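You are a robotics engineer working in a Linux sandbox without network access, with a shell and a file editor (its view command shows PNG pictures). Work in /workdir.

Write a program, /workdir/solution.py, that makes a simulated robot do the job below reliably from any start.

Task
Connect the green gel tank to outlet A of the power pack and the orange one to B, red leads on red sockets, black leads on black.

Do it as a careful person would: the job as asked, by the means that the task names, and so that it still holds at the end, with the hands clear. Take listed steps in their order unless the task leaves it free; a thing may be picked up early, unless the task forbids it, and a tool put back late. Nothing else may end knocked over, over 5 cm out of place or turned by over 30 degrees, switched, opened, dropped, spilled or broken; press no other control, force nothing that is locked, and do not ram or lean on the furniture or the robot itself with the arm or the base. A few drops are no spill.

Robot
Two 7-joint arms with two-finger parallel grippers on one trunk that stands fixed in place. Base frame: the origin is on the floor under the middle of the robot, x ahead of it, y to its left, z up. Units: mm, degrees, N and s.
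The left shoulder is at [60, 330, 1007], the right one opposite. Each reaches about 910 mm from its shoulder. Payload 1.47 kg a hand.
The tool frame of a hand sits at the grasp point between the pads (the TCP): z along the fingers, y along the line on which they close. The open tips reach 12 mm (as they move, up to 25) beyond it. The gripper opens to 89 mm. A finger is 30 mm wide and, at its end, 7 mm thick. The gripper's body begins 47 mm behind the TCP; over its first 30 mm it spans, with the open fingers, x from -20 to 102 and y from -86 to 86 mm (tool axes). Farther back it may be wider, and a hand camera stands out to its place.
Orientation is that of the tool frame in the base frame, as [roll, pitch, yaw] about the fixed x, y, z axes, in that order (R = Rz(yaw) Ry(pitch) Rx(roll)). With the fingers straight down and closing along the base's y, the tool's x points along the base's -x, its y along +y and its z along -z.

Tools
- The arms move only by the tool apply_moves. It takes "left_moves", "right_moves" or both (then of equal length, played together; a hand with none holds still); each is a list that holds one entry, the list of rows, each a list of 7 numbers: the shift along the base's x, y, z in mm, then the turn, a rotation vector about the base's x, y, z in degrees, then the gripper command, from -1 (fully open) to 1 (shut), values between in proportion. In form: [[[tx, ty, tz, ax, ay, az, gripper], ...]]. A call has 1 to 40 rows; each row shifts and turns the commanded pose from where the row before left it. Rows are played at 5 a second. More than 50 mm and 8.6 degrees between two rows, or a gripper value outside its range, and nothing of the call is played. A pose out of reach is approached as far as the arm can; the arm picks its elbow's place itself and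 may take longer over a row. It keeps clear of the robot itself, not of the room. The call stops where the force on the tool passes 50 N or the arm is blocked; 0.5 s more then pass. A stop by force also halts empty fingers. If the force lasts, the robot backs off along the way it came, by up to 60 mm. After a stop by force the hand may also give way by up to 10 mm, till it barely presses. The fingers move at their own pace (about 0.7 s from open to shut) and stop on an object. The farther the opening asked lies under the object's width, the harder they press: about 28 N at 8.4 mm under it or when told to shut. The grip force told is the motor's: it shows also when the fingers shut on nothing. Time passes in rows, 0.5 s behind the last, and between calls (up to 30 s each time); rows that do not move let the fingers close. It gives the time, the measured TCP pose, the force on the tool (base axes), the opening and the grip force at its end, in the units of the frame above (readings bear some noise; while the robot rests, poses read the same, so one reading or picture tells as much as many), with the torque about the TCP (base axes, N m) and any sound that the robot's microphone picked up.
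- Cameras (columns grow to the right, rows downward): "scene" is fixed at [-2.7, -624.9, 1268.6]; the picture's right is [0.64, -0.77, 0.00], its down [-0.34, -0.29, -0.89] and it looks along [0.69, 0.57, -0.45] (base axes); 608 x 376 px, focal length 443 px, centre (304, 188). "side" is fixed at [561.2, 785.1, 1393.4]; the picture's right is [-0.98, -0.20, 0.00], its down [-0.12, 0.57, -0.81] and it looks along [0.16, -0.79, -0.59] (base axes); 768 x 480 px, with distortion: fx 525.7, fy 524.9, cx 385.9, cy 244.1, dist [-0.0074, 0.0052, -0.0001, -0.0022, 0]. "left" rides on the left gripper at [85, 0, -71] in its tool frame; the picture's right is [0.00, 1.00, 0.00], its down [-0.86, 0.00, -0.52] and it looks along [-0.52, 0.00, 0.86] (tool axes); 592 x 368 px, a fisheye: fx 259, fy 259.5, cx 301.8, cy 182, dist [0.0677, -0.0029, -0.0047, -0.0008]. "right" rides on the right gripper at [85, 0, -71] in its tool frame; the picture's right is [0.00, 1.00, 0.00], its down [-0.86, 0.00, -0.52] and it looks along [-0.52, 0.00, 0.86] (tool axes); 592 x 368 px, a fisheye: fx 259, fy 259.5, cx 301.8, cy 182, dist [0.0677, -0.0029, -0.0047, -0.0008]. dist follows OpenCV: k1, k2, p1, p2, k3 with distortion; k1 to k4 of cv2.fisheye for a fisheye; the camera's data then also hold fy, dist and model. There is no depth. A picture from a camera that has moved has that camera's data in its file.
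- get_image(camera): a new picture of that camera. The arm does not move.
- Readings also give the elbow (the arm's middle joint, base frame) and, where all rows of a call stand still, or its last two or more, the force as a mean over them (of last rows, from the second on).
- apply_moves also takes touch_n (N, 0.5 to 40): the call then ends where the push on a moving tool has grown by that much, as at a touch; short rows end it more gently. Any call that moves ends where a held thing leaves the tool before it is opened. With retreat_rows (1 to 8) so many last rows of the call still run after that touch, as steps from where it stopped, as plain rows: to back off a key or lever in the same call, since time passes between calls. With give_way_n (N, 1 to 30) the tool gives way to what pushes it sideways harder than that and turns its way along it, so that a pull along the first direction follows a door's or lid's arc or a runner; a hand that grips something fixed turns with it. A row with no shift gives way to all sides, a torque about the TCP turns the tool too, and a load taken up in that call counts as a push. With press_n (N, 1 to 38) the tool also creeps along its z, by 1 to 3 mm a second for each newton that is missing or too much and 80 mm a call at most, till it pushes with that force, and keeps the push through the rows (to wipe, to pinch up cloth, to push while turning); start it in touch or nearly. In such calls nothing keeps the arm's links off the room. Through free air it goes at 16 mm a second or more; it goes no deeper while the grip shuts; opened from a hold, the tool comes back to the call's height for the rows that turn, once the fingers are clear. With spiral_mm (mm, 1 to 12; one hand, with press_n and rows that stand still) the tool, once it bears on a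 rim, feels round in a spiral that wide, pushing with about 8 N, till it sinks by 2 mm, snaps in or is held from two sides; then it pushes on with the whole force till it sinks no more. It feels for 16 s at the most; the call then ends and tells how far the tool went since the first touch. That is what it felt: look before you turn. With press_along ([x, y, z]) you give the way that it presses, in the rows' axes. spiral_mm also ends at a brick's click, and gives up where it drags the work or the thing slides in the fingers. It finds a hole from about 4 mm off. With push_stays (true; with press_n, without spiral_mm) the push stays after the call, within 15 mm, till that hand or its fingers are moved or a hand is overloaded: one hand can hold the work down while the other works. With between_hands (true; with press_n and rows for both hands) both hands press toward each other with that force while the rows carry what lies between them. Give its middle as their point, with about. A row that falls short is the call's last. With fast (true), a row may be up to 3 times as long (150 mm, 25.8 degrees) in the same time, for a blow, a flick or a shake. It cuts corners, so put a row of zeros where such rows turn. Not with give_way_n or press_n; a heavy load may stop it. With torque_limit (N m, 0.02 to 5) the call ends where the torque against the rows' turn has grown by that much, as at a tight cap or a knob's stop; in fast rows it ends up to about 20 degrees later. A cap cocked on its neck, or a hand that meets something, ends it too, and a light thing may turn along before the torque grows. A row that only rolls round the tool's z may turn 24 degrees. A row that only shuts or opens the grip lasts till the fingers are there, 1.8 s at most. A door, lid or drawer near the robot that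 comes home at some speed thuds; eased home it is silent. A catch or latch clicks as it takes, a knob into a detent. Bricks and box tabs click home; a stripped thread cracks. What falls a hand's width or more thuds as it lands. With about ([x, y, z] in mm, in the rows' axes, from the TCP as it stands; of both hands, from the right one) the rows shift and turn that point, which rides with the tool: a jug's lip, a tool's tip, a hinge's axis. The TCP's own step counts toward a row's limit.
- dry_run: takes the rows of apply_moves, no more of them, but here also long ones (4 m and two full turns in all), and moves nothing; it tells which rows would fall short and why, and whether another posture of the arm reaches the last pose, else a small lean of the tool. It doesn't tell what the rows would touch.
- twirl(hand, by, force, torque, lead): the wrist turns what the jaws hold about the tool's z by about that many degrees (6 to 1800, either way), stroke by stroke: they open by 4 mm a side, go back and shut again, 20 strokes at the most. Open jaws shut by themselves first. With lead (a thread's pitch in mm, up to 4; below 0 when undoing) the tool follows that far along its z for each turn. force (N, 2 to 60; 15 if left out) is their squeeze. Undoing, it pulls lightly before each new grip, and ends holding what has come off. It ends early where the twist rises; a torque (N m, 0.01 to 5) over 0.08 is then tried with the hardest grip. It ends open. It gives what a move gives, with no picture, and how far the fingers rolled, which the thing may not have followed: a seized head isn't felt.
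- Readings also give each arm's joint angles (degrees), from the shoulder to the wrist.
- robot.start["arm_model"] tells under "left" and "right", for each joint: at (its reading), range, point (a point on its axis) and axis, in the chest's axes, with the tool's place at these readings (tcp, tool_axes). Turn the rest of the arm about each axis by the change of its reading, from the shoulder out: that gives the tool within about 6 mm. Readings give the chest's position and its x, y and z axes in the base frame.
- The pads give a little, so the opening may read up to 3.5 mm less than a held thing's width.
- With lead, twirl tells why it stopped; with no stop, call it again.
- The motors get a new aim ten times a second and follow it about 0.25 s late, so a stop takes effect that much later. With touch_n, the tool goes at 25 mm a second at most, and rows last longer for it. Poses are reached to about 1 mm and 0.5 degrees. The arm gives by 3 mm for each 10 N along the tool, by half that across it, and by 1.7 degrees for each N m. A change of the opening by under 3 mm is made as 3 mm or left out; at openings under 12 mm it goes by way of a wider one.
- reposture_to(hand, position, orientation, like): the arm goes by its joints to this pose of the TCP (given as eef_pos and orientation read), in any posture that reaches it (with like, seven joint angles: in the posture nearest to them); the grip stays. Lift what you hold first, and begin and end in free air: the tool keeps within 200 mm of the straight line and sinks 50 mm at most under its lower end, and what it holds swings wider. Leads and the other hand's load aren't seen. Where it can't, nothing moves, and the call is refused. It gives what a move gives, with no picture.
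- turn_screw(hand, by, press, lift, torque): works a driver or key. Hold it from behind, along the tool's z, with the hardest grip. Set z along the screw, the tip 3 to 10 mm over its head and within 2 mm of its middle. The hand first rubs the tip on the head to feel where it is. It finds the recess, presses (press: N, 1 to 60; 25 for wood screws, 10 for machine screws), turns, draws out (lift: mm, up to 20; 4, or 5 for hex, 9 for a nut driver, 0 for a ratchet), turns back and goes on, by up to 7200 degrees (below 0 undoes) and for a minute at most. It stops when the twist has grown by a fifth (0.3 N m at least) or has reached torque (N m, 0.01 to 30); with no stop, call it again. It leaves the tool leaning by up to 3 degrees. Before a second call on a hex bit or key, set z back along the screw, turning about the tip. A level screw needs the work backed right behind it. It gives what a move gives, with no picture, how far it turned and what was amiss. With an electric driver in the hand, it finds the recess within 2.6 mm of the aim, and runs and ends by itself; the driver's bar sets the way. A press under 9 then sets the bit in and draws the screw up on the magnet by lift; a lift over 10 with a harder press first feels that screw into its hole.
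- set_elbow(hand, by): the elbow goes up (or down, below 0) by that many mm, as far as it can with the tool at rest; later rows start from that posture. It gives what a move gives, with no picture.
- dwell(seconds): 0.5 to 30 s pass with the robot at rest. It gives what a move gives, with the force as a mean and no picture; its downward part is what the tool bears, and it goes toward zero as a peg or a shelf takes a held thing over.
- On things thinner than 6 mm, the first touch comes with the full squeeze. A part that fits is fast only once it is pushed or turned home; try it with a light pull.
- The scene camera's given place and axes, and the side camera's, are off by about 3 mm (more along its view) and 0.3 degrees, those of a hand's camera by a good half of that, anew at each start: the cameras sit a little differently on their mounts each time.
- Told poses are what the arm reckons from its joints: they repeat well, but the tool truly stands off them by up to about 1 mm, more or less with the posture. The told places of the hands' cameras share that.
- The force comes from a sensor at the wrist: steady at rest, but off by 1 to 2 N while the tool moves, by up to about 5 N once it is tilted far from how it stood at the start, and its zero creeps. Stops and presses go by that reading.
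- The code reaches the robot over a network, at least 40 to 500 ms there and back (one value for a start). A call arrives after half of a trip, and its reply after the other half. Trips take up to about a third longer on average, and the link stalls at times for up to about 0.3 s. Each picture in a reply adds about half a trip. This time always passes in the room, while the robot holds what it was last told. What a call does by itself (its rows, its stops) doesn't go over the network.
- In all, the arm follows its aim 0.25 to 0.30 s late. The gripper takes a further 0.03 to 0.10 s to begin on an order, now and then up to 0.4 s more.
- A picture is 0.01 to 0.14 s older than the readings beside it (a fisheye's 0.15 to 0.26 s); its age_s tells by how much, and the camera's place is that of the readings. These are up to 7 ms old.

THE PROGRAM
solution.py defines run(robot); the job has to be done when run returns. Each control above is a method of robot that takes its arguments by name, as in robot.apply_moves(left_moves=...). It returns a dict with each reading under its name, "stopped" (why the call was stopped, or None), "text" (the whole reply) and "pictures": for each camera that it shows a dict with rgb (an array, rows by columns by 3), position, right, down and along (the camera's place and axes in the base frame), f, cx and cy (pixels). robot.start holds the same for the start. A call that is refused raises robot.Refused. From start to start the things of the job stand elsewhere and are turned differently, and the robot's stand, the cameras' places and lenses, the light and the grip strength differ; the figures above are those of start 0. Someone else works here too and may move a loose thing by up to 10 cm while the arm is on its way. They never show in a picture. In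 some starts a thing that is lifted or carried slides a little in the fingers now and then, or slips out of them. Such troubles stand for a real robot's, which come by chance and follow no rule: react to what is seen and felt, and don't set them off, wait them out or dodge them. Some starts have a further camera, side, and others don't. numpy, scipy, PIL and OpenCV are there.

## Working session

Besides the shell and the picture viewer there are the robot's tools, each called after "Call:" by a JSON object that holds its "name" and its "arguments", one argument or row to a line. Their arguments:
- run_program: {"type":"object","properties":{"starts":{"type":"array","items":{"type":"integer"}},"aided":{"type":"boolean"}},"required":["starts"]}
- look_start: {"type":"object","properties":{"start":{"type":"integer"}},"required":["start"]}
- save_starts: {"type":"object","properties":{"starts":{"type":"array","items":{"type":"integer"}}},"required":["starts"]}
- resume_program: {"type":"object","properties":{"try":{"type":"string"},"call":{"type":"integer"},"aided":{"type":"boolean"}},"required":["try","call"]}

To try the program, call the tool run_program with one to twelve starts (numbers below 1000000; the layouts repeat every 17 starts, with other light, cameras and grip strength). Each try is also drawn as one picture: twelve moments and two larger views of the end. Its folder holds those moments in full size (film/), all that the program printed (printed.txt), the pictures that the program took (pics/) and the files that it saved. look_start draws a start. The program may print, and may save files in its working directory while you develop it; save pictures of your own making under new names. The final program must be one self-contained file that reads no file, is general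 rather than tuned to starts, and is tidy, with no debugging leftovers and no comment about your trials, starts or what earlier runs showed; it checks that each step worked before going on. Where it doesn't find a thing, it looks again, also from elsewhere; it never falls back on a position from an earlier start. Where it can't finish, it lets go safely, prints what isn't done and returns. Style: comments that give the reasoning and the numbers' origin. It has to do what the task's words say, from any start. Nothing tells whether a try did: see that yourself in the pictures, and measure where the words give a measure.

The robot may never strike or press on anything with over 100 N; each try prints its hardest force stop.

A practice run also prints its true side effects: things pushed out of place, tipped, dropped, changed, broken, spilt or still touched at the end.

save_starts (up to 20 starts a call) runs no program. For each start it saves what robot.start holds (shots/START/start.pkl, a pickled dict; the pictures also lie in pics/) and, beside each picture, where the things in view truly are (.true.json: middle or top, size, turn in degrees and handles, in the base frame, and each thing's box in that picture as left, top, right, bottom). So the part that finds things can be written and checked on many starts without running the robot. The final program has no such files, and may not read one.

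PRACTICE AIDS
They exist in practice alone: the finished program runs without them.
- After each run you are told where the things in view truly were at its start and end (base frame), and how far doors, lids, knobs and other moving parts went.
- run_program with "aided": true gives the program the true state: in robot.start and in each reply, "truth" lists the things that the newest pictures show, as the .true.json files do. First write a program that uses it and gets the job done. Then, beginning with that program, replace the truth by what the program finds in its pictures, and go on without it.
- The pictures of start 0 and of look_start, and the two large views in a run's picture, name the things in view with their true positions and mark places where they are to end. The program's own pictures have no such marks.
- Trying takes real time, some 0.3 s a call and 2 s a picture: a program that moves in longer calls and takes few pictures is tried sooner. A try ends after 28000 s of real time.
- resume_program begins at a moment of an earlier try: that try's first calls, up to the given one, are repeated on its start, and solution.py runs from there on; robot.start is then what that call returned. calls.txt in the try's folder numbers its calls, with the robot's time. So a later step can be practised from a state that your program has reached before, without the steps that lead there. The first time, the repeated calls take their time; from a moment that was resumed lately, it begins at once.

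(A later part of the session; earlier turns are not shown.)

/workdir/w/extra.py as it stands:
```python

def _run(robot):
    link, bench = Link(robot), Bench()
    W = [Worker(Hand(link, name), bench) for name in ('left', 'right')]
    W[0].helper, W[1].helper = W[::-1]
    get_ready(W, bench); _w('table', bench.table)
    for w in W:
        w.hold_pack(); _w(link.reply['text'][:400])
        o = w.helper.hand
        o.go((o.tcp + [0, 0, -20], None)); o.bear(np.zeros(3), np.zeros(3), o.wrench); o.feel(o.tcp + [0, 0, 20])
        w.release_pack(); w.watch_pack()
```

```bash
cd /workdir && cat src/50_worker.py
```

```text
# --------------------------------------------------------------------------------------- the job

class Worker:
    """A hand and its share of the job: the tank and the two leads on its side of the pack."""

    TANK_ROLL = 55      # the fingers point this far inward at a post, clear of the arm's line
    HOVER = 25          # from nearer than this the pin hides the socket's ring
    HEEL = np.array([-14, 0, FINGERTIP])        # the fingertips' lower edge when they lean

    def __init__(self, hand, bench):
        self.hand, self.bench = hand, bench
        self.outward = hand.side * Y
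        self.tank_name = None
        self.helper = None
        self.failed_spots = []
        self.rest = None        # the wrench in free air, while this hand holds the pack

    @property
    def tank(self):
        return self.bench.tanks[self.tank_name]

    # --------------------------------------------------------------------------------- looking

    def home_pose(self):
        """Beside the pack and over the leads: from there the camera sees all of its side."""
        if self.bench.pack is None:
            return self.hand.chest + [540, 0, 30] + 320 * self.outward, (0, 20, 0)
        return self.bench.level(self.bench.pack.at - 120 * X + 320 * self.outward, 280), (0, 20, 0)

    def go_home(self):
        hand, (at, angles) = self.hand, self.home_pose()
        if norm(hand.tcp - at) > 5 or norm(hand.angles - angles) > 1:
            # Up first.  Far out the arm cannot rise straight, so it draws in as much as it must.
            above = np.array([*hand.tcp[:2], max(hand.tcp[2], at[2] - 50)])
            while not hand.reaches(above, hand.angles) and norm(above - at) > 30:
                above += (at - above) * [0.1, 0.1, 0]
            # Pitching down before rolling back keeps the tool off the forearm's line, where the
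            # wrist would flip.
            lowered = (hand.angles[0], min(hand.angles[1], 40), hand.angles[2])
            try:
                hand.go((above, None), ((2 * above + at) / 3, lowered), (at, angles))
            except Trouble:
                hand.unwind(at, angles)
        joints = hand.read('joint angles')
        if max(abs(joints[2]), abs(joints[4])) > 30 or abs(joints[6]) > 60:
            hand.unwind(at, angles)

    def check_camera(self):
        """Pitched by 36 deg the camera sees the fingertips against the light table under them."""
        hand = self.hand
        for ahead in (60, 120):
            hand.go((self.home_pose()[0] + ahead * X, (0, 36, 0)))
            score, shift = find_camera_shift(hand.look(), float(hand.read('gripper_width')))
            if score > 0.4 and norm(shift) < 7:
                hand.camera_shift = shift
                break
        self.go_home()

    def feel_height(self):
        """Takes the table's height from a touch on the pack's top, which is sure to be bare."""
        hand, bench = self.hand, self.bench
        self.watch_pack()
        at = bench.level(bench.pack.at - 40 * X + 55 * self.outward, PACK_TOP + FINGERTIP)
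        hand.go((at + 90 * UP, (0, 0, 0)), (at + 25 * UP, None))
        if hand.feel(at - 12 * UP, step=2):
            bench.table += hand.tcp[2] - at[2]
        self.go_home()

    def watch_pack(self):
        self.go_home()
        at, angles = self.home_pose()
        for nearer in (0, 70, 130):
            if nearer:
                self.hand.go((at + nearer * (X / 2 - self.outward), angles))
            if self.bench.track_pack(self.hand.look()):
                break

    def overviews(self):
        """Yields the free plugs on this side as seen from home, then from other places."""
        hand, bench = self.hand, self.bench
        self.go_home()
        home, angles = self.home_pose()
        for ahead, aside in ((0, 0), (90, 40), (-70, 100), (-40, -170)):
            if ahead:
                hand.go((home + ahead * X + aside * self.outward, angles))
            view = hand.look()
            bench.track_tank(view, self.tank_name)
            bench.track_pack(view)
            for height in (0, LID_TOP, PACK_TOP):
                middle = bench.level(view.tcp + 70 * X, height + PLUG_RADIUS)
                yield [plug for plug in bench.free_plugs(view, middle, (260, 330))
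                       if (plug.at - bench.pack.at) @ self.outward > -PACK_HALF[1]
                       and (not height or bench.clearance(plug.at[None] - 8 * UP) < 0)]

    def lead_order(self):
        """The lead next to the tank goes first, so that the other is not drawn across it."""
        plugs = [plug for plug in next(self.overviews()) if plug.score > 0.6]
        inner = min(plugs, key=lambda plug: plug.at @ self.outward, default=None)
        return ('black', 'red') if inner and inner.colour == 'black' else ('red', 'black')

    # ---------------------------------------------------------------------------- taking a plug

    def grasp_pose(self, plug):
        """TCP and angles for a plug, and the room that they leave.

        Beside a tank the hand leans away about the plug's axis; past 20 deg the lower finger
        would stand on the table with the plug out of the jaws."""
        heading = wrap(plug.heading, self.hand.bearing(plug.at))
        options = []
        for roll in sorted(range(-20, 21, 2), key=abs):
            lean = np.radians(abs(roll))
            depth = FINGERTIP - (PLUG_RADIUS - (SNUG / 2 + 7) * np.sin(lean)) / np.cos(lean)
            angles = (heading, 0, roll)
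            at = plug.at - tool_axes(angles) @ [-GRIP_BACK, 0, depth]
            room = self.bench.room(at, angles) if self.hand.reaches(at, angles) else -9
            options.append((at, angles, min(room, 4)))
        return max(options, key=lambda option: option[2])

    def failures_at(self, point):
        return sum(norm((point - spot)[:2]) < 15 for spot in self.failed_spots)

    def spot_plug(self, colour):
        """The handiest free plug.  Of two the inner one, which leaves the lead uncrossed."""
        def cost(plug):
            _, (_, _, roll), room = self.grasp_pose(plug)
            return (plug.at @ self.outward + 500 * plug.crowd + 30 * (4 - room)
                    + 10 * max(abs(roll) - 14, 0) + 1000 * max(0.7 - plug.score, 0)
                    + 120 * self.failures_at(plug.at))

        for plugs in self.overviews():
            plugs = [plug for plug in plugs if plug.colour == colour
                     and (plug.score > 0.7 or not self.failures_at(plug.at))]
            if plugs:
                return min(plugs, key=cost)
        raise Trouble(f'no free {colour} plug was found')

    def close_look(self, plug):
        """The plug as seen from two places close above it, which also tells its height."""
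        hand, bench = self.hand, self.bench
        for _ in range(3):
            sights = []
            for aside, above in ((-60, 150), (0, 110)):
                angles = (wrap(plug.heading, hand.bearing(plug.at)), 0, 0)
                at = plug.at - 25 * toward(plug.heading) + aside * toward(angles[0] + 90) + above * UP
                while not hand.reaches(at, angles):
                    at -= 10 * toward(hand.bearing(at))
                while bench.room(at, angles) < 20:
                    at[2] += 10
                hand.go((at, angles))
                view = hand.look()
                seen = [other for other in bench.free_plugs(view, plug.at, (130, 130))
                        if other.colour == plug.colour]
                if not seen:
                    raise Trouble('the plug is not where it was seen')
                plug = min(seen, key=lambda other: norm(other.at - plug.at) - 20 * other.score)
                sights.append((view.eye, plug.at))
            point, miss = nearest_point(*sights)
            if miss < 3 and abs(point[2] - plug.at[2]) < 8:
                return plug
            if miss < 3 and point[2] < bench.table:
                break
            if miss < 3:
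                plug = plug._replace(at=point)
        raise Trouble('two views of the plug do not agree')

    def grasp(self, plug):
        """Takes the plug and lifts it; tells whether it sits deep enough to be pushed."""
        hand = self.hand
        at, angles, room = self.grasp_pose(plug)
        if room < 0:
            raise Trouble('there is no room for the fingers at the plug')
        down = tool_axes(angles)[:, 2]
        hand.go((at - 75 * down, angles))
        # What the fingertips touch is the table, or a cable that lies 4 mm thick on it.
        if hand.feel(at - 14 * down) or not hand.feel(at + 8 * down, step=2) \
                or (at - hand.tcp) @ down > 7:
            raise Trouble('the fingers did not come down beside the plug')
        # With the jaws nearly shut, a finger that leans or stood on a cable may get lower.
        if (plug.at - hand.tcp) @ down > 21:
            hand.go((hand.tcp - 3 * down, None))
            hand.grip(SNUG)
            hand.feel(at + 6 * down, step=2)
        depth = (plug.at - hand.tcp) @ down + 0.5
        hand.grip(0)
        if not hand.holds_plug():
            raise Trouble('the fingers shut on no plug')
        hand.tip = np.array([-GRIP_BACK - TIP_TO_MIDDLE, 0, min(depth, FINGERTIP)])
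        hand.go((hand.tcp - 45 * down, None), step=10)
        return self.see_tip(hand.look(), 9) and depth < FINGERTIP - 2

    def see_tip(self, view, within):
        """Notes where the held pin's tip is; tells whether it was seen near its last place."""
        if not self.hand.holds_plug():
            raise Trouble('the plug has slipped out')
        score, tip = find_tip(view, self.hand.tip, within)
        if score > 0.12:
            self.hand.tip = tip
        return score > 0.12

    def pick_up(self, colour):
        plug = self.spot_plug(colour)
        try:
            plug = self.close_look(plug)
            if not self.grasp(plug):
                raise Trouble('the plug sits badly in the fingers')
        except Trouble:
            self.failed_spots.append(plug.at)
            raise

    def free_spot(self):
        """The barest place on the table in the strip beside the tank where the leads lie."""
        self.go_home()
        view = self.hand.look()
        self.bench.track_tank(view, self.tank_name)
        middle = self.bench.level(self.tank.at - 20 * X + (TANK_HALF[1] + 120) * self.outward, 0)
        chart = Chart(view, middle, (120, 100), 2)
        # Blurred and squared, a plug weighs much more than a cable.
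        clutter = cv2.GaussianBlur(np.float32(chart.darkness(35) > 0.35), (0, 0), 2) ** 2
        spots = [middle + [x, y, 0] for x in range(-40, 41, 20) for y in range(-30, 31, 15)]
        return min(spots, key=lambda spot: norm(spot - middle) / 2e4 + chart.read(
            clutter, patch((-45, 45), (-40, 40), 1, 2), Pose(spot, 0)))

    def put_down(self):
        """Lays the held plug down in the open, its cable's end turned half toward the tank."""
        hand, at = self.hand, self.free_spot() + FINGERTIP * UP
        hand.go((at + 110 * UP, (-30 * hand.side, 0, 0)), (at + 50 * UP, None), step=25)
        hand.feel(at - 5 * UP)
        hand.grip(JAWS)

    # -------------------------------------------------------------------------------- carrying

    def plugging_pose(self, socket, gap):
        """TCP and angles that put the pin's tip `gap` in front of a socket."""
        mouth, inward = self.bench.mouth(socket)
        if socket.on_pack:
            angles = (self.bench.pack.heading - 180 * self.hand.side, 0, 0)
        else:
            angles = (0, 90, -self.TANK_ROLL * self.hand.side)
        return mouth - gap * inward - tool_axes(angles) @ self.hand.tip, angles

    def carry_to_tank(self, socket):
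        hand, (at, angles) = self.hand, self.plugging_pose(socket, 70)
        lifted = self.bench.level(hand.tcp, max(hand.tcp[2] - self.bench.table, 140))
        beside = self.bench.level(at + 110 * self.outward, 180)
        # Rolling first keeps the tool off the forearm's line, where the wrist would flip.
        hand.go((lifted, None), ((lifted + beside) / 2, (0, 20, angles[2])),
                (beside, (0, 80, angles[2])), (at, angles), step=25)

    def carry_to_pack(self, socket):
        """The cable lies in a bight at the tank's far corner, and a low pull would draw it under
        the lid's rim.  So it is lifted from above that corner and crosses the tank hanging."""
        hand, level = self.hand, self.bench.level
        corner = self.tank.at + (TANK_HALF[0] + 10) * X + (TANK_HALF[1] + 60) * self.outward
        front = self.tank.at - 90 * X + (TANK_HALF[1] + 20) * self.outward
        # Pitched, the hand reaches 140 mm farther.  At 330 mm the 470 mm cable hangs free.
        hand.go((level(hand.tcp, max(hand.tcp[2] - self.bench.table, 150)), None),
                (level(corner, 170), (0, 40, 0)), step=25)
        hand.haul((level(corner, 330), None), (level(front, 330), None))
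        hand.go((None, (0, 0, 0)))
        at, angles = self.plugging_pose(socket, 55)
        hand.haul((level(front, 320), (angles[0] * 0.75, 0, 0)), (level(at, 190), angles))

    def approach(self, socket):
        """Comes to hover before the socket; gives the view from there and the hole in it."""
        hand, bench = self.hand, self.bench
        for attempt in range(3):
            if socket.on_pack:
                self.helper.watch_pack()
            elif attempt:
                at, angles = self.plugging_pose(socket, 60 + 25 * attempt)
                hand.go((at - (40 + 40 * attempt) * tool_axes(angles)[:, 2], angles), step=20)
                bench.track_tank(hand.look(), socket.tank)
            # At the pack the hand comes down farther out, so the slack falls before the face.
            at, angles = self.plugging_pose(socket, self.HOVER + 20 * socket.on_pack)
            hand.go(([*at[:2], hand.tcp[2]], angles), step=20)
            if not hand.feel(at, newtons=4, step=10):
                found = self.aim(socket, bench.mouth(socket)[0])
                if found:
                    return found
            hand.go((bench.level(hand.tcp, 170), None), step=15)
        raise Trouble('the socket was not found')

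    def aim(self, socket, hole):
        """Hovers before a hole until it is seen straight ahead; gives that view and the hole."""
        hand, inward = self.hand, self.bench.mouth(socket)[1]
        for _ in range(3):
            at = hole - self.HOVER * inward - tool_axes(hand.angles) @ hand.tip
            if norm(at - hand.tcp) > 2:
                hand.go((at, None), step=6)
            view = hand.look()
            self.see_tip(view, 6)
            score, seen, colour = find_hole(view, hole, inward)
            if score < 0.1 or colour != socket.colour:
                return None
            if norm(seen - hole) < 5:
                return view, seen
            hole = seen
        return None

    # ------------------------------------------------------------------------------ plugging in

    def hold_pack(self):
        """Presses the pack down and forward: alone it slides at 12 N, less than a plug takes.

        The hand leans back toward its own side, behind the middle, to leave room for the other."""
        hand, bench = self.hand, self.bench
        angles, back = (-55 * hand.side, 40, 0), toward(bench.pack.heading)
        at = bench.level(bench.pack.at + 20 * back, PACK_TOP) - tool_axes(angles) @ self.HEEL
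        hand.opening = 0
        self.rest = None
        hand.go((at + 120 * UP, angles), (at + 30 * UP, None))
        self.rest = hand.wrench
        if not hand.feel(at - 10 * UP, step=3):
            raise Trouble('the top of the pack was not felt')
        # An arm that has given by 35 mm counts as blocked, which limits the push far out.
        push = -32 * UP - 12 * back
        push *= min(1, 30 / norm(hand.compliance()[:3, :3] @ push))
        for share in (0.5, 1):
            hand.bear(share * push, self.HEEL, self.rest)
        hand.press(push, push_stays=True)

    def release_pack(self):
        hand = self.hand
        if self.rest is not None:
            hand.unload(self.HEEL, self.rest)
        hand.opening = JAWS
        self.go_home()

    def depth(self, hole, inward):
        return (self.hand.tcp + self.hand.axes @ self.hand.tip - hole) @ inward

    def enter(self, view, hole, inward):
        """Brings the pin 4 mm into its socket; gives the hole and the wrench in free air."""
        hand = self.hand
        square = tool_axes(hand.angles)

        def before(point, gap):
            return point - gap * inward - square @ hand.tip

        # A touch 6 mm beside the hole tells how far the face is, which one picture cannot.
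        beside = hole + 6 * square[:, 1]
        hand.go((before(beside, 10), None), step=8)
        if not hand.feel(before(beside, -12), newtons=2.5, step=1.5):
            raise Trouble('the pin met no face beside the socket')
        hole = view.onto(hole, hand.tcp + hand.axes @ hand.tip, inward)
        # The joints' play shows when they turn back, so the aim is trimmed on the way in.
        hand.go((before(beside, 4), None), (before(hole, 9), None), step=4)
        for gap in (5.5, 2.5):
            hand.go((before(hole, gap), None))
        rest = hand.wrench
        hand.feel(before(hole, -5), newtons=4, step=1.5)
        for push in (5, 7):
            if self.depth(hole, inward) < 3.5:
                hand.bear(push * inward, hand.tip, rest, inward)
        if self.depth(hole, inward) < 3.5:
            hand.press(8 * inward, spiral_mm=5)
            hand.bear(4 * inward, hand.tip, rest, inward)
        if self.depth(hole, inward) < 3.5:
            hand.unload(hand.tip, rest)
            raise Trouble('the pin missed the socket')
        return hole, rest

    def push_home(self, hole, inward, rest):
        """Pushes no harder than it takes, 4 N more at each stall, till the plug snaps in."""
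        hand = self.hand
        hand.snapped = False
        push, advance, depth = 3, 2.5, self.depth(hole, inward)
        while not hand.snapped and push < 42 and depth < PIN + 3:
            if hand.bear(push * inward, hand.tip, rest, advance * inward):
                break
            before, depth = depth, self.depth(hole, inward)
            if depth > before + 0.7 and (rest - hand.wrench)[:3] @ inward < push + 2:
                advance = 2.5
            else:
                push, advance = push + 4, 0.5
        hand.unload(hand.tip, rest)
        return hand.snapped

    def plug_in(self, socket):
        hand, inward = self.hand, self.bench.mouth(socket)[1]
        view, hole = self.approach(socket)
        for attempt in range(3):
            try:
                hole, rest = self.enter(view, hole, inward)
                try:
                    if socket.on_pack:
                        self.helper.hold_pack()
                    if self.push_home(hole, inward, rest):
                        self.bench.seated.add(socket)
                        hand.grip(JAWS)
                        return
                finally:
                    if socket.on_pack:
                        self.helper.release_pack()
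                raise Trouble('the plug did not snap in')
            except Trouble:
                if socket in self.bench.seated:
                    raise
                hand.go((hand.tcp - (self.depth(hole, inward) + self.HOVER) * inward, None), step=4)
                found = attempt < 2 and self.aim(socket, hole)
                if not found:
                    raise
                view, hole = found

    def withdraw(self, socket):
        """Draws the open fingers straight back off the plug, then out from under its cable."""
        hand, level = self.hand, self.bench.level
        back = -hand.axes[:, 2]
        hand.go((hand.tcp + 45 * back - 4 * self.bench.mouth(socket)[1], None), step=12)
        hand.haul((level(hand.tcp, 200) if socket.on_pack else level(hand.tcp + 80 * back, 170), None))
        self.go_home()

    def connect(self, socket):
        """Fills one socket, starting again from the table whenever a step fails."""
        self.failed_spots = []
        for _ in range(6):
            try:
                self.pick_up(socket.colour)
                (self.carry_to_pack if socket.on_pack else self.carry_to_tank)(socket)
                self.plug_in(socket)
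                self.withdraw(socket)
            except Trouble as trouble:
                print(f'{describe(socket)}: {trouble}')
                self.recover()
            if socket in self.bench.seated:
                return

    def recover(self):
        hand = self.hand
        try:
            if hand.holds_plug():
                self.put_down()
            hand.grip(JAWS)
            hand.go((hand.tcp - 50 * hand.axes[:, 2], None), step=15)
            self.go_home()
        except Trouble as trouble:
            print(f'While clearing the {hand.name} hand: {trouble}')

    def wire_tank(self):
        for colour in self.lead_order():
            post, outlet = (Socket(self.tank_name, colour, on_pack) for on_pack in (False, True))
            if post not in self.bench.seated:
                self.connect(post)
            if post in self.bench.seated and outlet not in self.bench.seated:
                self.connect(outlet)


def get_ready(workers, bench):
    """Sets the hands beside the work, checks their cameras and finds the bench's things."""
    def survey(shifts):
        for shift in shifts:
            for worker in workers:
                at, angles = worker.home_pose()
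                worker.hand.go((at + shift, angles))
            names = bench.survey([worker.hand.look() for worker in workers])
            if names:
                for worker, name in zip(workers, names):
                    worker.tank_name = name
                return True
        return False

    for worker in workers:
        x, _, z = worker.hand.tcp
        worker.hand.go(([x, worker.home_pose()[0][1], z + 20], None))
    if not survey(((0, 0, 0), (60, 0, 40), (-60, 80, 40), (0, -80, 40), (0, 80, 0))):
        raise Trouble('the tanks and the pack were not all found')
    for worker in workers:
        worker.check_camera()
    survey(((0, 0, 0), (-40, 0, 20)))
    min(workers, key=lambda worker: norm(worker.hand.shoulder - bench.pack.at)).feel_height()


def run(robot):
    link, bench = Link(robot), Bench()
    workers = [Worker(Hand(link, name), bench) for name in ('left', 'right')]
    workers[0].helper, workers[1].helper = workers[::-1]
    try:
        get_ready(workers, bench)
        for worker in sorted(workers, key=lambda worker: worker.tank_name):
            worker.wire_tank()
    except Trouble as trouble:
        print(f'Stopped: {trouble}.')
    missing = [describe(socket) for place in SOCKET_LEFT for on_pack in (False, True)
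               if (socket := Socket(*place, on_pack)) not in bench.seated]
    print('Not done: ' + '; '.join(missing) + '.' if missing else 'All eight plugs are in.')
```

```bash
cd /workdir && cat src/20_see.py src/40_bench.py
```

```text
# ---------------------------------------------------------------------------------------- seeing

def finger_points(width):
    """Corners of both fingers' outlines in the tool frame, one array for each finger."""
    return [np.array([(sx * half, side * (width / 2 + y), z) for z, reach, half in FINGER
                      for y in (0, reach) for sx in (-1, 1)]) for side in (-1, 1)]


class View:
    """A hand camera's picture with its fisheye model."""

    def __init__(self, picture, mount, shift, width):
        """`mount` is the camera's told place and axes on the tool, `shift` what it is off by."""
        self.eye = np.array(picture['position'], float)
        self.axes = np.column_stack([picture[k] for k in ('right', 'down', 'along')])
        self.focal = np.array([picture['f'], picture.get('fy', picture['f'])])
        self.centre = np.array([picture['cx'], picture['cy']])
        self.dist = np.array(picture['dist'], float)
        self.tool = self.axes @ mount[1].T
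        self.tcp = self.eye - self.tool @ mount[0]
        self.eye += self.tool @ shift
        # Table, floor and walls are grey, so the median tint of the picture is the colour cast.
        rgb = np.asarray(picture['rgb'], np.float32)
        lit = rgb[rgb.min(axis=2) > 25]
        self.rgb = rgb / np.median(lit / lit.mean(axis=1, keepdims=True), axis=0)
        # The black fingers look like black plugs, so what they cover counts as unseen.
        self.open = np.ones(rgb.shape[:2], np.uint8)
        for finger in finger_points(width):
            for k in range(0, len(finger) - 4, 4):
                corners = self.pixels(self.tcp + finger[k:k + 8] @ self.tool.T)
                cv2.fillConvexPoly(self.open, cv2.convexHull(np.int32(corners)), 0)
        self.open = cv2.erode(self.open, np.ones((7, 7), np.uint8))     # and 3 px of blur

    def pixels(self, points):
        q = (points - self.eye) @ self.axes
        off = np.hypot(q[..., 0], q[..., 1])
        angle = np.arctan2(off, q[..., 2])
        bent = angle * np.polyval([*self.dist[3::-1], 1], angle ** 2)
        pixels = q[..., :2] * (bent / np.maximum(off, 1e-9))[..., None] * self.focal + self.centre
        return np.where(angle[..., None] < 1.5, pixels, pixels * 9)     # the model ends near 90 deg

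    def onto(self, point, plane, normal):
        """Where the line of sight through `point` meets the plane through `plane`."""
        ray = point - self.eye
        return self.eye + ray * ((plane - self.eye) @ normal) / (ray @ normal)


class Chart:
    """A view redrawn true to scale on a plane, with x down the rows and y along the columns."""

    def __init__(self, view, middle, half, step, axes=(X, Y)):
        self.middle, self.step, self.axes = np.array(middle, float), step, np.array(axes)
        self.half = np.round(np.array(half) / step).astype(int)
        rows, columns = np.mgrid[-self.half[0]:self.half[0] + 1, -self.half[1]:self.half[1] + 1]
        points = self.middle + np.dstack([rows, columns]) * step @ self.axes
        pixels = view.pixels(points).astype(np.float32)
        rgb = cv2.remap(view.rgb, pixels, None, cv2.INTER_CUBIC, borderMode=cv2.BORDER_REPLICATE)
        # The offset keeps the grain in dark parts from showing as colour.
        self.red, self.green, self.blue = np.maximum(rgb, 0).transpose(2, 0, 1) + 6
        rim = np.linalg.norm((pixels - view.centre) / view.focal, axis=2) > 1.12    # lens's edge
        self.seen = (cv2.remap(view.open, pixels, None, cv2.INTER_NEAREST) > 0) & ~rim

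    def darkness(self, widest):
        """0 to 1: how much darker than their surroundings things up to `widest` across are.

        Green is used because red and black leads are equally dark in it."""
        size = int(widest / self.step) | 1
        smooth = cv2.GaussianBlur(self.green, (0, 0), 1.2 / self.step)
        ground = cv2.morphologyEx(smooth, cv2.MORPH_CLOSE,
                                  cv2.getStructuringElement(cv2.MORPH_ELLIPSE, (size, size)))
        return np.clip(1 - self.green / ground, 0, 1) * self.seen

    def offsets(self, pattern, turn):
        c, s = np.cos(np.radians(turn)), np.sin(np.radians(turn))
        return pattern[:, :2] @ [[c, s], [-s, c]] / self.step

    def read(self, layer, pattern, pose):
        """The layer's weighted sum under a pattern laid at the given pose."""
        spots = self.half + self.axes @ (pose.at - self.middle) / self.step \
            + self.offsets(pattern, pose.heading)
        return float(map_coordinates(layer, spots.T, order=1) @ pattern[:, 2])

    def response(self, layer, pattern, turn):
        """What `read` gives at every pixel."""
        spots = np.round(self.offsets(pattern, turn)).astype(int)
        reach = np.abs(spots).max(axis=0)
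        kernel = np.zeros(2 * reach + 1, np.float32)
        np.add.at(kernel, tuple((spots + reach).T), pattern[:, 2])
        return cv2.filter2D(np.float32(layer), -1, kernel, borderType=cv2.BORDER_REPLICATE)

    def matches(self, parts, turns=(0,), apart=10):
        """Yields (score, pose) of a thing, the best first.

        Its parts are pairs of layer and pattern.  The weakest part gives the score, so that all
        of them have to be there; all together then settle the pose."""
        best = np.full(self.seen.shape, -np.inf, np.float32)
        best_turn = np.zeros_like(best)
        for turn in turns:
            weakest = np.min([self.response(*part, turn) for part in parts], axis=0)
            best_turn[weakest > best] = turn
            best = np.maximum(best, weakest)

        def pose(x):
            return Pose(self.middle + x[:2] @ self.axes, x[2] if len(turns) > 1 else turns[0])

        while True:
            peak = np.unravel_index(best.argmax(), best.shape)
            start = np.r_[(peak - self.half) * self.step, best_turn[peak]]
            simplex = start + np.vstack([np.zeros(3), np.diag([self.step, self.step, 3])])
            fit = minimize(lambda x: -sum(self.read(*part, pose(x)) for part in parts), start,
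                           method='Nelder-Mead', options={'initial_simplex': simplex, 'maxfev': 200})
            yield float(best[peak]), pose(fit.x)
            cv2.circle(best, (int(peak[1]), int(peak[0])), int(apart / self.step), -9, -1)


def patch(xs, ys, weight, pitch=1.0):
    """Points (x, y, weight) that fill a rectangle and share the weight."""
    x, y = np.meshgrid(*(np.linspace(a, b, int(abs(b - a) / pitch) + 1) for a, b in (xs, ys)))
    return np.column_stack([x.ravel(), y.ravel(), np.full(x.size, weight / x.size)])


def both_sides(xs, ys, weight, pitch=1.0):
    half = patch(xs, ys, weight / 2, pitch)
    return np.vstack([half, half * [1, -1, 1]])


def arc(radii, start, weight, span=60):
    points = [r * toward(a)[:2] for r in radii for a in range(start, start + span, 15)]
    return np.column_stack([points, np.full(len(points), weight / len(points))])


def excess(a, b):
    """By how much one colour channel outweighs another, whatever the brightness."""
    return (a - b) / (a + b)


def lid_pattern():
    """The whole lid, and a 6 mm band on each side of its edge that pins the edge down."""
    long, wide = TANK_HALF
    parts = [patch((-long, long), (-wide, wide), 0.5, 4)]
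    for offset, weight in ((-1, 0.125), (1, -0.125)):
        band = np.array([1, 6]) * offset
        ends = patch(long + band, (-wide, wide), weight / 2, 2)
        parts += [both_sides((-long, long), wide + band, weight, 2), ends, ends * [-1, 1, 1]]
    return np.vstack(parts)


def find_tank(view, colour, middle, half):
    """Score (1: all of it in plain view) and pose of a lid in the plane of `middle`.

    The heading points to the red post."""
    chart = Chart(view, middle, half, 2)
    warm, yellow = excess(chart.red, chart.green), excess(chart.green, chart.blue)
    # The lids reach 0.25 in this measure, their glow on the white pack 0.08.
    tint = np.minimum(warm if colour == 'orange' else -warm, yellow)
    lid = np.clip((tint - 0.12) / 0.05, -1, 1) * chart.seen
    score, tank = next(chart.matches([(lid, lid_pattern())], range(-90, 90, 4)))
    redness = {}
    for heading in (tank.heading, tank.heading + 180):
        post = tank.at + POST_ALONG['red'] * toward(heading) + (POST_TOP - LID_TOP) * UP
        top = Chart(view, post, (9, 9), 1)
        redness[heading] = np.median(excess(top.red, top.green))
    return score, Pose(tank.at, wrap(max(redness, key=redness.get)))


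def find_pack(view, middle, half):
    """Score and pose of the pack's top; the heading points from its face to its back.

    It is known by its vents: six dark lines of 140 mm, from 3 to 53 mm behind the middle."""
    chart = Chart(view, middle, half, 1.25)
    vents = [patch((x - 1, x + 1), (-68, 68), 1 / 6) for x in range(3, 54, 10)]
    ribs = [patch((x - 1, x + 1), (-68, 68), -1 / 7) for x in range(-2, 59, 10)]
    plain = [both_sides((0, 56), (72, 80), -0.15), both_sides((0, 56), (60, 68), 0.15),
             patch((-14, -4), (-68, 68), -0.2), patch((60, 68), (-68, 68), -0.2)]
    return next(chart.matches([(chart.darkness(9), np.vstack(vents + ribs + plain))],
                              np.arange(-45, 46, 1.5)))


# A plug as seen from above, about its middle, with x from the pin to the cable: a dark barrel with
# light flanks that ends at the pin and goes on as a thin cable, and the pin's yellow.
BARREL = np.vstack([patch((-11, 17), (-4.5, 4.5), 1), both_sides((-11, 17), (8, 11), -0.8),
                    both_sides((-26, -15), (3.5, 6), -0.3), patch((20, 40), (-1.5, 1.5), 0.2),
                    both_sides((26, 40), (5, 8), -0.2)])
BRASS = [np.vstack([patch((-27, -15), (-1.2, 1.2), 1), patch((-27, -15), flank, -1)])
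         for flank in ((4, 6), (-6, -4))]
CORE = patch((-10, 16), (-4, 4), 1)
FINGER_ROOM = both_sides((-10, 23), (8.5, 19), 1)


def find_plugs(view, middle, half):
    """The free plugs that lie in the level plane through `middle`, the plainest first."""
    chart = Chart(view, middle, half, 1)
    dark = np.clip((chart.darkness(35) - 0.2) / 0.3, 0, 1)      # a lead gives 0.6, its shadow 0.2
    yellow = np.minimum(chart.red, chart.green) - chart.blue
    brass = np.clip(yellow / cv2.blur(chart.green, (25, 25)), 0, 0.25) * chart.seen * 6
    parts = [(dark, BARREL)] * 2 + [(brass, pattern) for pattern in BRASS]
    plugs = []
    for count, (score, pose) in enumerate(chart.matches(parts, range(-180, 180, 10), apart=11)):
        if score < 0.4 or count == 25:
            return plugs
        redness = chart.read(excess(chart.red, chart.green), CORE, pose)
        if chart.read(dark, CORE, pose) > 0.68 and all(norm(pose.at - p.at) > 9 for p in plugs):
            plugs.append(Plug(*pose, 'red' if redness > 0.25 else 'black', score,
                              chart.read(np.float32(dark > 0.7), FINGER_ROOM, pose)))


def find_hole(view, guess, inward):
    """Score, place and colour of the empty socket near `guess`, on a face square to `inward`.

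    Its mouth is a light ring, 2.9 mm in radius, round a dark hole."""
    across = view.tool[:, 1] - inward * (view.tool[:, 1] @ inward)
    across /= norm(across)
    chart = Chart(view, guess, (22, 18), 0.3, (np.cross(inward, across), across))
    light = np.log(cv2.GaussianBlur(chart.green + chart.blue, (0, 0), 1))
    # Every sixth of the ring has to be lighter than both sides of it, which no edge or letter is.
    sixths = [np.vstack([arc([2.6, 2.9, 3.2], start, 1), arc(beside, start, -1)])
              for start in range(0, 360, 60) for beside in ([0.6, 1.2], [4.6, 5.2])]
    score, hole = next(chart.matches([(light, sixth) for sixth in sixths]))
    redness = chart.read(excess(chart.red, chart.green), arc([5, 6], 0, 1, 360), hole)
    return score, hole.at, 'red' if redness > 0.25 else 'black'


def find_tip(view, guess, within):
    """Score and place of the held pin's tip, both it and `guess` in the tool frame.

    One view leaves its depth open: it is taken to lie at the guess's tool z."""
    chart = Chart(view, view.tcp + view.tool @ guess, (within + 8, 7), 0.3, view.tool.T[:2])
    # Brass mirrors what is round it, but is warmer than the table, the pack and the green lid.
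    warmth = excess(chart.red, chart.blue)
    end = np.vstack([patch((0.3, 4), (-1, 1), 1, 0.5), patch((-4, -0.3), (-1, 1), -1, 0.5)])
    sides = [np.vstack([patch((2, 7), (-1, 1), 1, 0.5), patch((2, 7), ys, -1, 0.5)])
             for ys in ((3, 4), (-4, -3))]
    for score, seen in chart.matches([(warmth, part) for part in (end, end, *sides)], apart=2):
        tip = view.tool.T @ (seen.at - view.tcp)
        # The jaws hold the plug in their middle, or beside a cable that they caught with it.
        if abs(tip[1]) < 2.5 and abs(tip[0] - guess[0]) < within or score < 0:
            return score, tip


def find_camera_shift(view, width):
    """Score, and the shift of the camera on its mount that makes it see the fingertips in place.

    A camera sits up to 4 mm off, which would use up the play between the jaws and a plug."""
    middle = np.array([13.8, 0, FINGERTIP])     # of the fingertips' corners on the camera's side
    chart = Chart(view, view.tcp + view.tool @ middle, (9, 22), 0.3, view.tool.T[:2])
    end = np.vstack([patch((-2, -0.3), (2, 5), -1, 0.5), patch((0.3, 2), (2, 5), 1, 0.5)])
    pad = np.vstack([patch((-8, -1), (1, 2.7), -1, 0.5), patch((-8, -1), (-1.3, 0.4), 1, 0.5)])
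    edges = [(edge + [0, width / 2, 0]) * [1, side, 1] for edge in (end, pad) for side in (-1, 1)]
    score, seen = next(chart.matches([(np.log(chart.green), edge) for edge in edges]))
    return score, middle - view.tool.T @ (seen.at - view.tcp)


def nearest_point(*sights):
    """The point nearest to some (eye, point) lines of sight, and by how much they miss it."""
    across = [np.eye(3) - np.outer(p - eye, p - eye) / norm(p - eye) ** 2 for eye, p in sights]
    point = np.linalg.solve(sum(across), sum(m @ eye for m, (eye, _) in zip(across, sights)))
    return point, sum(norm(m @ (point - eye)) for m, (eye, _) in zip(across, sights))



# ------------------------------------------------------------------------------ where things are

Socket = namedtuple('Socket', 'tank colour on_pack')


def describe(socket):
    place = f'outlet {"AB"[socket.tank == "orange"]}' if socket.on_pack else f'the {socket.tank} tank'
    return f'{socket.colour} socket of {place}'


def box_distance(points, pose, half, top):
    """How far points lie outside a box that stands on the table; below zero inside."""
    along, across = toward(pose.heading), toward(pose.heading + 90)
    out = np.column_stack([np.abs((points - pose.at) @ along) - half[0],
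                           np.abs((points - pose.at) @ across) - half[1], points[:, 2] - top])
    return np.linalg.norm(np.maximum(out, 0), axis=1) + np.minimum(out.max(axis=1), 0)


def gripper_points():
    """Points on the outside of the gripper, its jaws ready for a plug, in the tool frame."""
    points = [np.linspace(finger[k], finger[k + 4], 6)
              for finger in finger_points(JAWS) for k in range(len(finger) - 4)]
    points.append([(104, y, -69) for y in (-25, 25)] + [(-54, y, -84) for y in (-30, 30)])
    return np.vstack(points)            # the last are the camera and the box on the other side


class Bench:
    """What is known of the table, the pack, the tanks and the plugs that are in."""

    GRIPPER = gripper_points()

    def __init__(self):
        self.table = None
        self.pack = None
        self.tanks = {}
        self.seated = set()

    def level(self, point, height):
        return np.array([point[0], point[1], self.table + height])

    def mouth(self, socket):
        """The middle of a socket's mouth, and the way into it."""
        if socket.on_pack:
            inward, left = toward(self.pack.heading), toward(self.pack.heading + 90)
            at = self.pack.at - PACK_HALF[0] * inward + SOCKET_LEFT[socket[:2]] * left
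            return self.level(at, SOCKET_HEIGHT), inward
        tank = self.tanks[socket.tank]
        return self.level(tank.at + POST_ALONG[socket.colour] * toward(tank.heading), POST_TOP), -UP

    def clearance(self, points):
        """The least distance from these points to the pack, the tanks and the seated plugs."""
        boxes = [(self.pack, PACK_HALF, PACK_TOP)]
        for name, tank in self.tanks.items():
            boxes.append((tank, TANK_HALF, LID_TOP))
            for colour in POST_ALONG:
                post = Socket(name, colour, False)
                boxes.append((Pose(self.mouth(post)[0], tank.heading), (13, 13),
                              POST_TOP + 45 * (post in self.seated)))
        for socket in self.seated:
            if socket.on_pack:
                at, inward = self.mouth(socket)
                boxes.append((Pose(at - 21 * inward, self.pack.heading), (21, 6), SOCKET_HEIGHT + 6))
        return min(box_distance(points, pose, half, self.table + top).min()
                   for pose, half, top in boxes)

    def room(self, at, angles):
        return self.clearance(at + self.GRIPPER @ tool_axes(angles).T)

    def survey(self, views):
        """Finds both tanks, the pack between them and the table's height in a view of each side.

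        Gives the tanks' colours, or None."""
        def best_tank(view, names, heights):
            return max(((*find_tank(view, name, [*view.tcp[:2] + [80, 0], z], (280, 330)), name)
                        for name in names for z in heights), key=lambda found: found[0])

        # A lid has its true size only in a chart at its true height.
        lids = [best_tank(view, ('green', 'orange'), view.tcp[2] - np.arange(150, 330, 25))
                for view in views]
        names = [name for _, _, name in lids]
        if min(score for score, _, _ in lids) < 0.4 or names[0] == names[1]:
            return None
        # The two views of the pack's top then give the height to a few millimetres.
        top = (lids[0][1].at + lids[1][1].at) / 2 + (PACK_TOP - LID_TOP) * UP
        for _ in range(2):
            packs = [find_pack(view, top, (220, 200)) for view in views]
            top, miss = nearest_point(*((view.eye, pack.at) for view, (_, pack) in zip(views, packs)))
        if min(score for score, _ in packs) < 0.17 or miss > 12:
            return None
        self.table = top[2] - PACK_TOP
        self.pack = Pose(top, np.mean([pack.heading for _, pack in packs]))
        for view, name in zip(views, names):
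            self.tanks[name] = best_tank(view, [name], [self.table + LID_TOP])[1]
        return names

    def track_tank(self, view, name):
        """Follows a tank, which may have been moved by up to 10 cm; tells whether it was seen."""
        known = self.tanks[name]
        score, tank = find_tank(view, name, self.level(known.at, LID_TOP), (230, 180))
        if score > 0.4:
            self.tanks[name] = Pose(tank.at, known.heading + wrap(2 * (tank.heading - known.heading)) / 2)
        return score > 0.4

    def track_pack(self, view):
        score, pack = find_pack(view, self.level(self.pack.at, PACK_TOP), (190, 200))
        if score > 0.17:
            self.pack = pack
        return score > 0.17

    def free_plugs(self, view, middle, half):
        """Plugs in a level plane, without those that would lie behind something solid."""
        return [plug for plug in find_plugs(view, middle, half)
                if self.clearance(np.linspace(plug.at, view.eye, 60)[1:]) > 0]
```

```bash
cd /workdir; cat w/dev.py; cat w/res.py; cat w/dv.py; cat w/vm.py; cat mk.sh; ls runs
```

```text
# ======== development logging (never in the final build) ========
import pickle as _pk, time as _time, traceback as _tb, base64 as _b64
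np.set_printoptions(precision=1, suppress=True, linewidth=250)
_log = open('log.txt', 'w', buffering=1)
_S = {'n': 0, 'calls': 0, 'truth': None, 'depth': 0, 'views': [], 'states': {}, 'W': []}
def _f(x):
    if isinstance(x, (Hand,)): return x.name
    if isinstance(x, (Worker,)): return x.hand.name
    if isinstance(x, (Bench,)): return ''
    if isinstance(x, View): return 'v%d' % x.n
    if isinstance(x, (float, np.floating)): return '%.2f' % x
    if isinstance(x, np.ndarray): return str(x).replace('  ', ' ')
    if isinstance(x, (tuple, list)): return '(' + ' '.join(_f(y) for y in x) + ')'
    return str(x)
def _w(*a): _log.write(' ' * _S['depth'] + ' '.join(_f(x) for x in a) + '\n')
def _plain(x):
    if isinstance(x, (np.ndarray, np.generic)): return ('A', x.tolist())
    if isinstance(x, tuple) and hasattr(x, '_fields'): return ('N', type(x).__name__, [_plain(y) for y in x])
    if isinstance(x, dict): return ('D', {k: _plain(v) for k, v in x.items()})
    if isinstance(x, (tuple, list, set)): return ('L', type(x).__name__, [_plain(y) for y in x])
    return ('V', x)
def _back(x):
    if x[0] == 'A': return np.array(x[1]) if isinstance(x[1], list) else x[1]
    if x[0] == 'N': return globals()[x[1]](*[_back(y) for y in x[2]])
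    if x[0] == 'D': return {k: _back(v) for k, v in x[1].items()}
    if x[0] == 'L': return {'tuple': tuple, 'list': list, 'set': set}[x[1]](_back(y) for y in x[2])
    return x[1]
def _state(w):
    W = sorted([w, w.helper], key=lambda w: w.hand.name)
    keep = lambda o, skip: {k: v for k, v in vars(o).items() if k not in skip}
    _S['states'][_S['calls']] = _plain(dict(bench=keep(w.bench, ()), hands=[keep(w.hand, ('link',)) for w in W], workers=[keep(w, ('hand', 'bench', 'helper')) for w in W]))
    _pk.dump(_S['states'], open('states.pkl', 'wb'))
def _restore(robot, st):
    st = _back(st); link = Link(robot); bench = Bench(); vars(bench).update(st['bench']); W = []
    for h, w in zip(st['hands'], st['workers']):
        hand = Hand.__new__(Hand); vars(hand).update(h); hand.link = link
        k = Worker(hand, bench); vars(k).update(w); W.append(k)
    W[0].helper, W[1].helper = W[::-1]
    return W, bench
def _wrap(owner, name, enter=False):
    fn = getattr(owner, name) if owner else globals()[name]
    def g(*a, **k):
        if enter:
            _w('>', name, *a, 'call', _S['calls']); _S['depth'] += 1
            if isinstance(a[0], Worker): _state(a[0])
        try:
            r = fn(*a, **k)
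        except Exception as e:
            if not getattr(e, 'seen', 0):
                e.seen = 1; _w('!!', name, repr(e), 'at', _S['calls'], '' if isinstance(e, Trouble) else _tb.format_exc())
            raise
        finally:
            if enter: _S['depth'] -= 1
        if not enter: _w('=', name, *a, '->', r)
        elif r is not None: _w('<', name, r)
        return r
    if owner: setattr(owner, name, g)
    else: globals()[name] = g
for _n in [n for n in list(globals()) if n.startswith('find_')] + ['nearest_point']: _wrap(None, _n)
for _n in 'wire_tank connect pick_up spot_plug close_look grasp carry_to_tank carry_to_pack approach hold_pack release_pack enter push_home put_down withdraw recover feel_height lead_order tug regrip free_spot inspect rescue'.split():
    if hasattr(Worker, _n): _wrap(Worker, _n, True)
_wrap(Hand, 'unwind')
_play, _look = Hand.play, Hand.look
def _p(self, steps, **o):
    r = _play(self, steps, **o); L = self.link.reply; ot = 'right' if self.name == 'left' else 'left'; F = np.array(L[ot + '_wrist_force'])
    _w('m%d' % _S['calls'], self.name[0], 't%.0f' % L['t'], len(steps), self.tcp, 'F', self.wrench[:3], 'w', '%.1f' % self.read('gripper_width'), *(['O', F, np.array(L[ot + '_eef_pos'])] if norm(F) > 12 else []), 'J', np.round(self.read('joint angles')).astype(int), *[k for k in o if k in ('spiral_mm', 'push_stays')], 'TOUCH' if 'changed by' in (L['stopped'] or '') else (L['stopped'] or '')[:120], L.get('heard') or '')
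    return r
def _l(self):
    v = _look(self); _S['n'] += 1; v.n = _S['n']
    _S['views'].append(dict(n=v.n, hand=self.name, mount=self.mount, shift=self.camera_shift, width=float(self.read('gripper_width')), truth=_S['truth'], tip=self.tip, call=_S['calls']))
    _pk.dump(_S['views'], open('views.pkl', 'wb'))
    T = _S['truth'] or []
    _w('v%d' % v.n, self.name, *[(t['name'][0], np.array(t['centre']).astype(int), int(t['yaw']), int(t['tilt'])) for t in T if 'plug' in t['name'] and norm(t['centre'] - v.tcp) < 420])
    if self.holds_plug():
        P = [t for t in T if 'plug' in t['name']]
        if P:
            t = min(P, key=lambda t: norm(t['centre'] - v.tcp)); _w('  held truth centre in tool', v.tool.T @ (t['centre'] - v.tcp), 'tilt', t['tilt'])
    return v
Hand.play, Hand.look = _p, _l
class _R:
    def __init__(s, r): s.r = r; s.start = r.start; s.Refused = r.Refused
    def __getattr__(s, n):
        def g(**k):
            _S['calls'] += 1; r = getattr(s.r, n)(**k)
            if n == 'get_image': _S['truth'] = r.pop('truth', None)
            else: r.pop('truth', None)
            return r
        return g
_run = run
def run(robot):
    t = _time.time()
    try: _run(_R(robot))
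    except Exception: _w(_tb.format_exc()); print(_tb.format_exc()[-600:])
    _w('real', _time.time() - t)
# res.py RUN_START CALL 'python using W (workers), bench' -> dev build that goes on from that call's saved state
import sys,pickle,subprocess
st=pickle.load(open('/workdir/runs/'+sys.argv[1].replace('_','_start')+'/states.pkl','rb'))[int(sys.argv[2])]
code='\n'.join('    '+l for l in sys.argv[3].split('\n'))
open('/workdir/w/extra.py','w').write(f"\ndef _run(robot):\n    _S['calls'] = {sys.argv[2]}\n    W, bench = _restore(robot, {st!r})\n{code}\n")
subprocess.run(['/workdir/mk.sh','w/extra.py'])
import sys,pickle,glob,numpy as np,cv2,time
exec(open('/workdir/src/10_head.py').read()+open('/workdir/src/20_see.py').read())
def mount_of(s,h):
    p=s['pictures'][h];R=Rotation.from_euler('xyz',s[h+'_orientation'],degrees=True).as_matrix()
    return R.T@(p['position']-np.array(s[h+'_eef_pos'])),R.T@np.column_stack([p[k] for k in('right','down','along')])
def view(f,w):
    r=pickle.load(open(f,'rb'));h=list(r['pictures'])[0];st=int(f.split('_start')[1].split('/')[0])%17
    return View(r['pictures'][h],mount_of(pickle.load(open(f'/workdir/shots/{st}/start.pkl','rb')),h),np.zeros(3),w),r['truth']
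def show(ch,g=1): return np.clip(np.dstack([ch.blue,ch.green,ch.red])*g,0,255).astype(np.uint8)
import json
def views(run):
    """[(View, meta)] of a dev run such as 009_1"""
    d='/workdir/runs/'+run.replace('_','_start');M=pickle.load(open(d+'/views.pkl','rb'))
    F=[f for f in sorted(glob.glob(d+'/pics/*.png'),key=lambda f:int(f.split('/')[-1].split('_')[0])) if not f.split('/')[-1].startswith('000')]
    F=F[len(F)-len(M):]
    def get(n):
        m=M[n-1];f=F[n-1];p=json.load(open(f[:-4]+'.json'));p['rgb']=cv2.imread(f)[:,:,::-1]
        return View(p,m['mount'],m['shift'],m['width']),m
    return get,M
import sys,pickle,glob,cv2,numpy as np
sys.path.insert(0,'/workdir/w')
from mont import mont
# vm.py cols scale RUN_START:n,n,...
ims=[]
for a in sys.argv[3:]:
    r,ns=a.split(':');d='/workdir/runs/'+r.replace('_','_start');F=[f for f in sorted(glob.glob(d+'/pics/*.png'),key=lambda f:int(f.split('/')[-1].split('_')[0])) if not f.split('/')[-1].startswith('000')]
    for n in ns.split(','):
        im=cv2.imread(F[int(n)-1]);cv2.putText(im,f'{r} v{n}',(5,15),0,0.5,(0,255,255),1);ims.append(im)
mont(ims,'/workdir/w/m.png',int(sys.argv[1]),float(sys.argv[2]),1.2)
#!/bin/bash
# mk.sh = dev build with logging; mk.sh final = clean build
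cd /workdir
if [ "$1" = final ]; then cat src/*.py > solution.py; else cat src/*.py w/dev.py $1 > solution.py; fi
python3 -c "import ast;ast.parse(open('solution.py').read())" && (python3 -m pyflakes solution.py 2>/dev/null; wc -l solution.py)
002_start0
003_start0
004_start0
005_start0
006_start0
007_start3
008_start1
008_start10
008_start11
008_start12
008_start14
008_start15
008_start16
008_start2
008_start4
008_start6
008_start7
008_start9
009_start1
009_start10
009_start12
009_start2
010_start1
011_start0
011_start1
011_start10
011_start12
011_start13
011_start2
```

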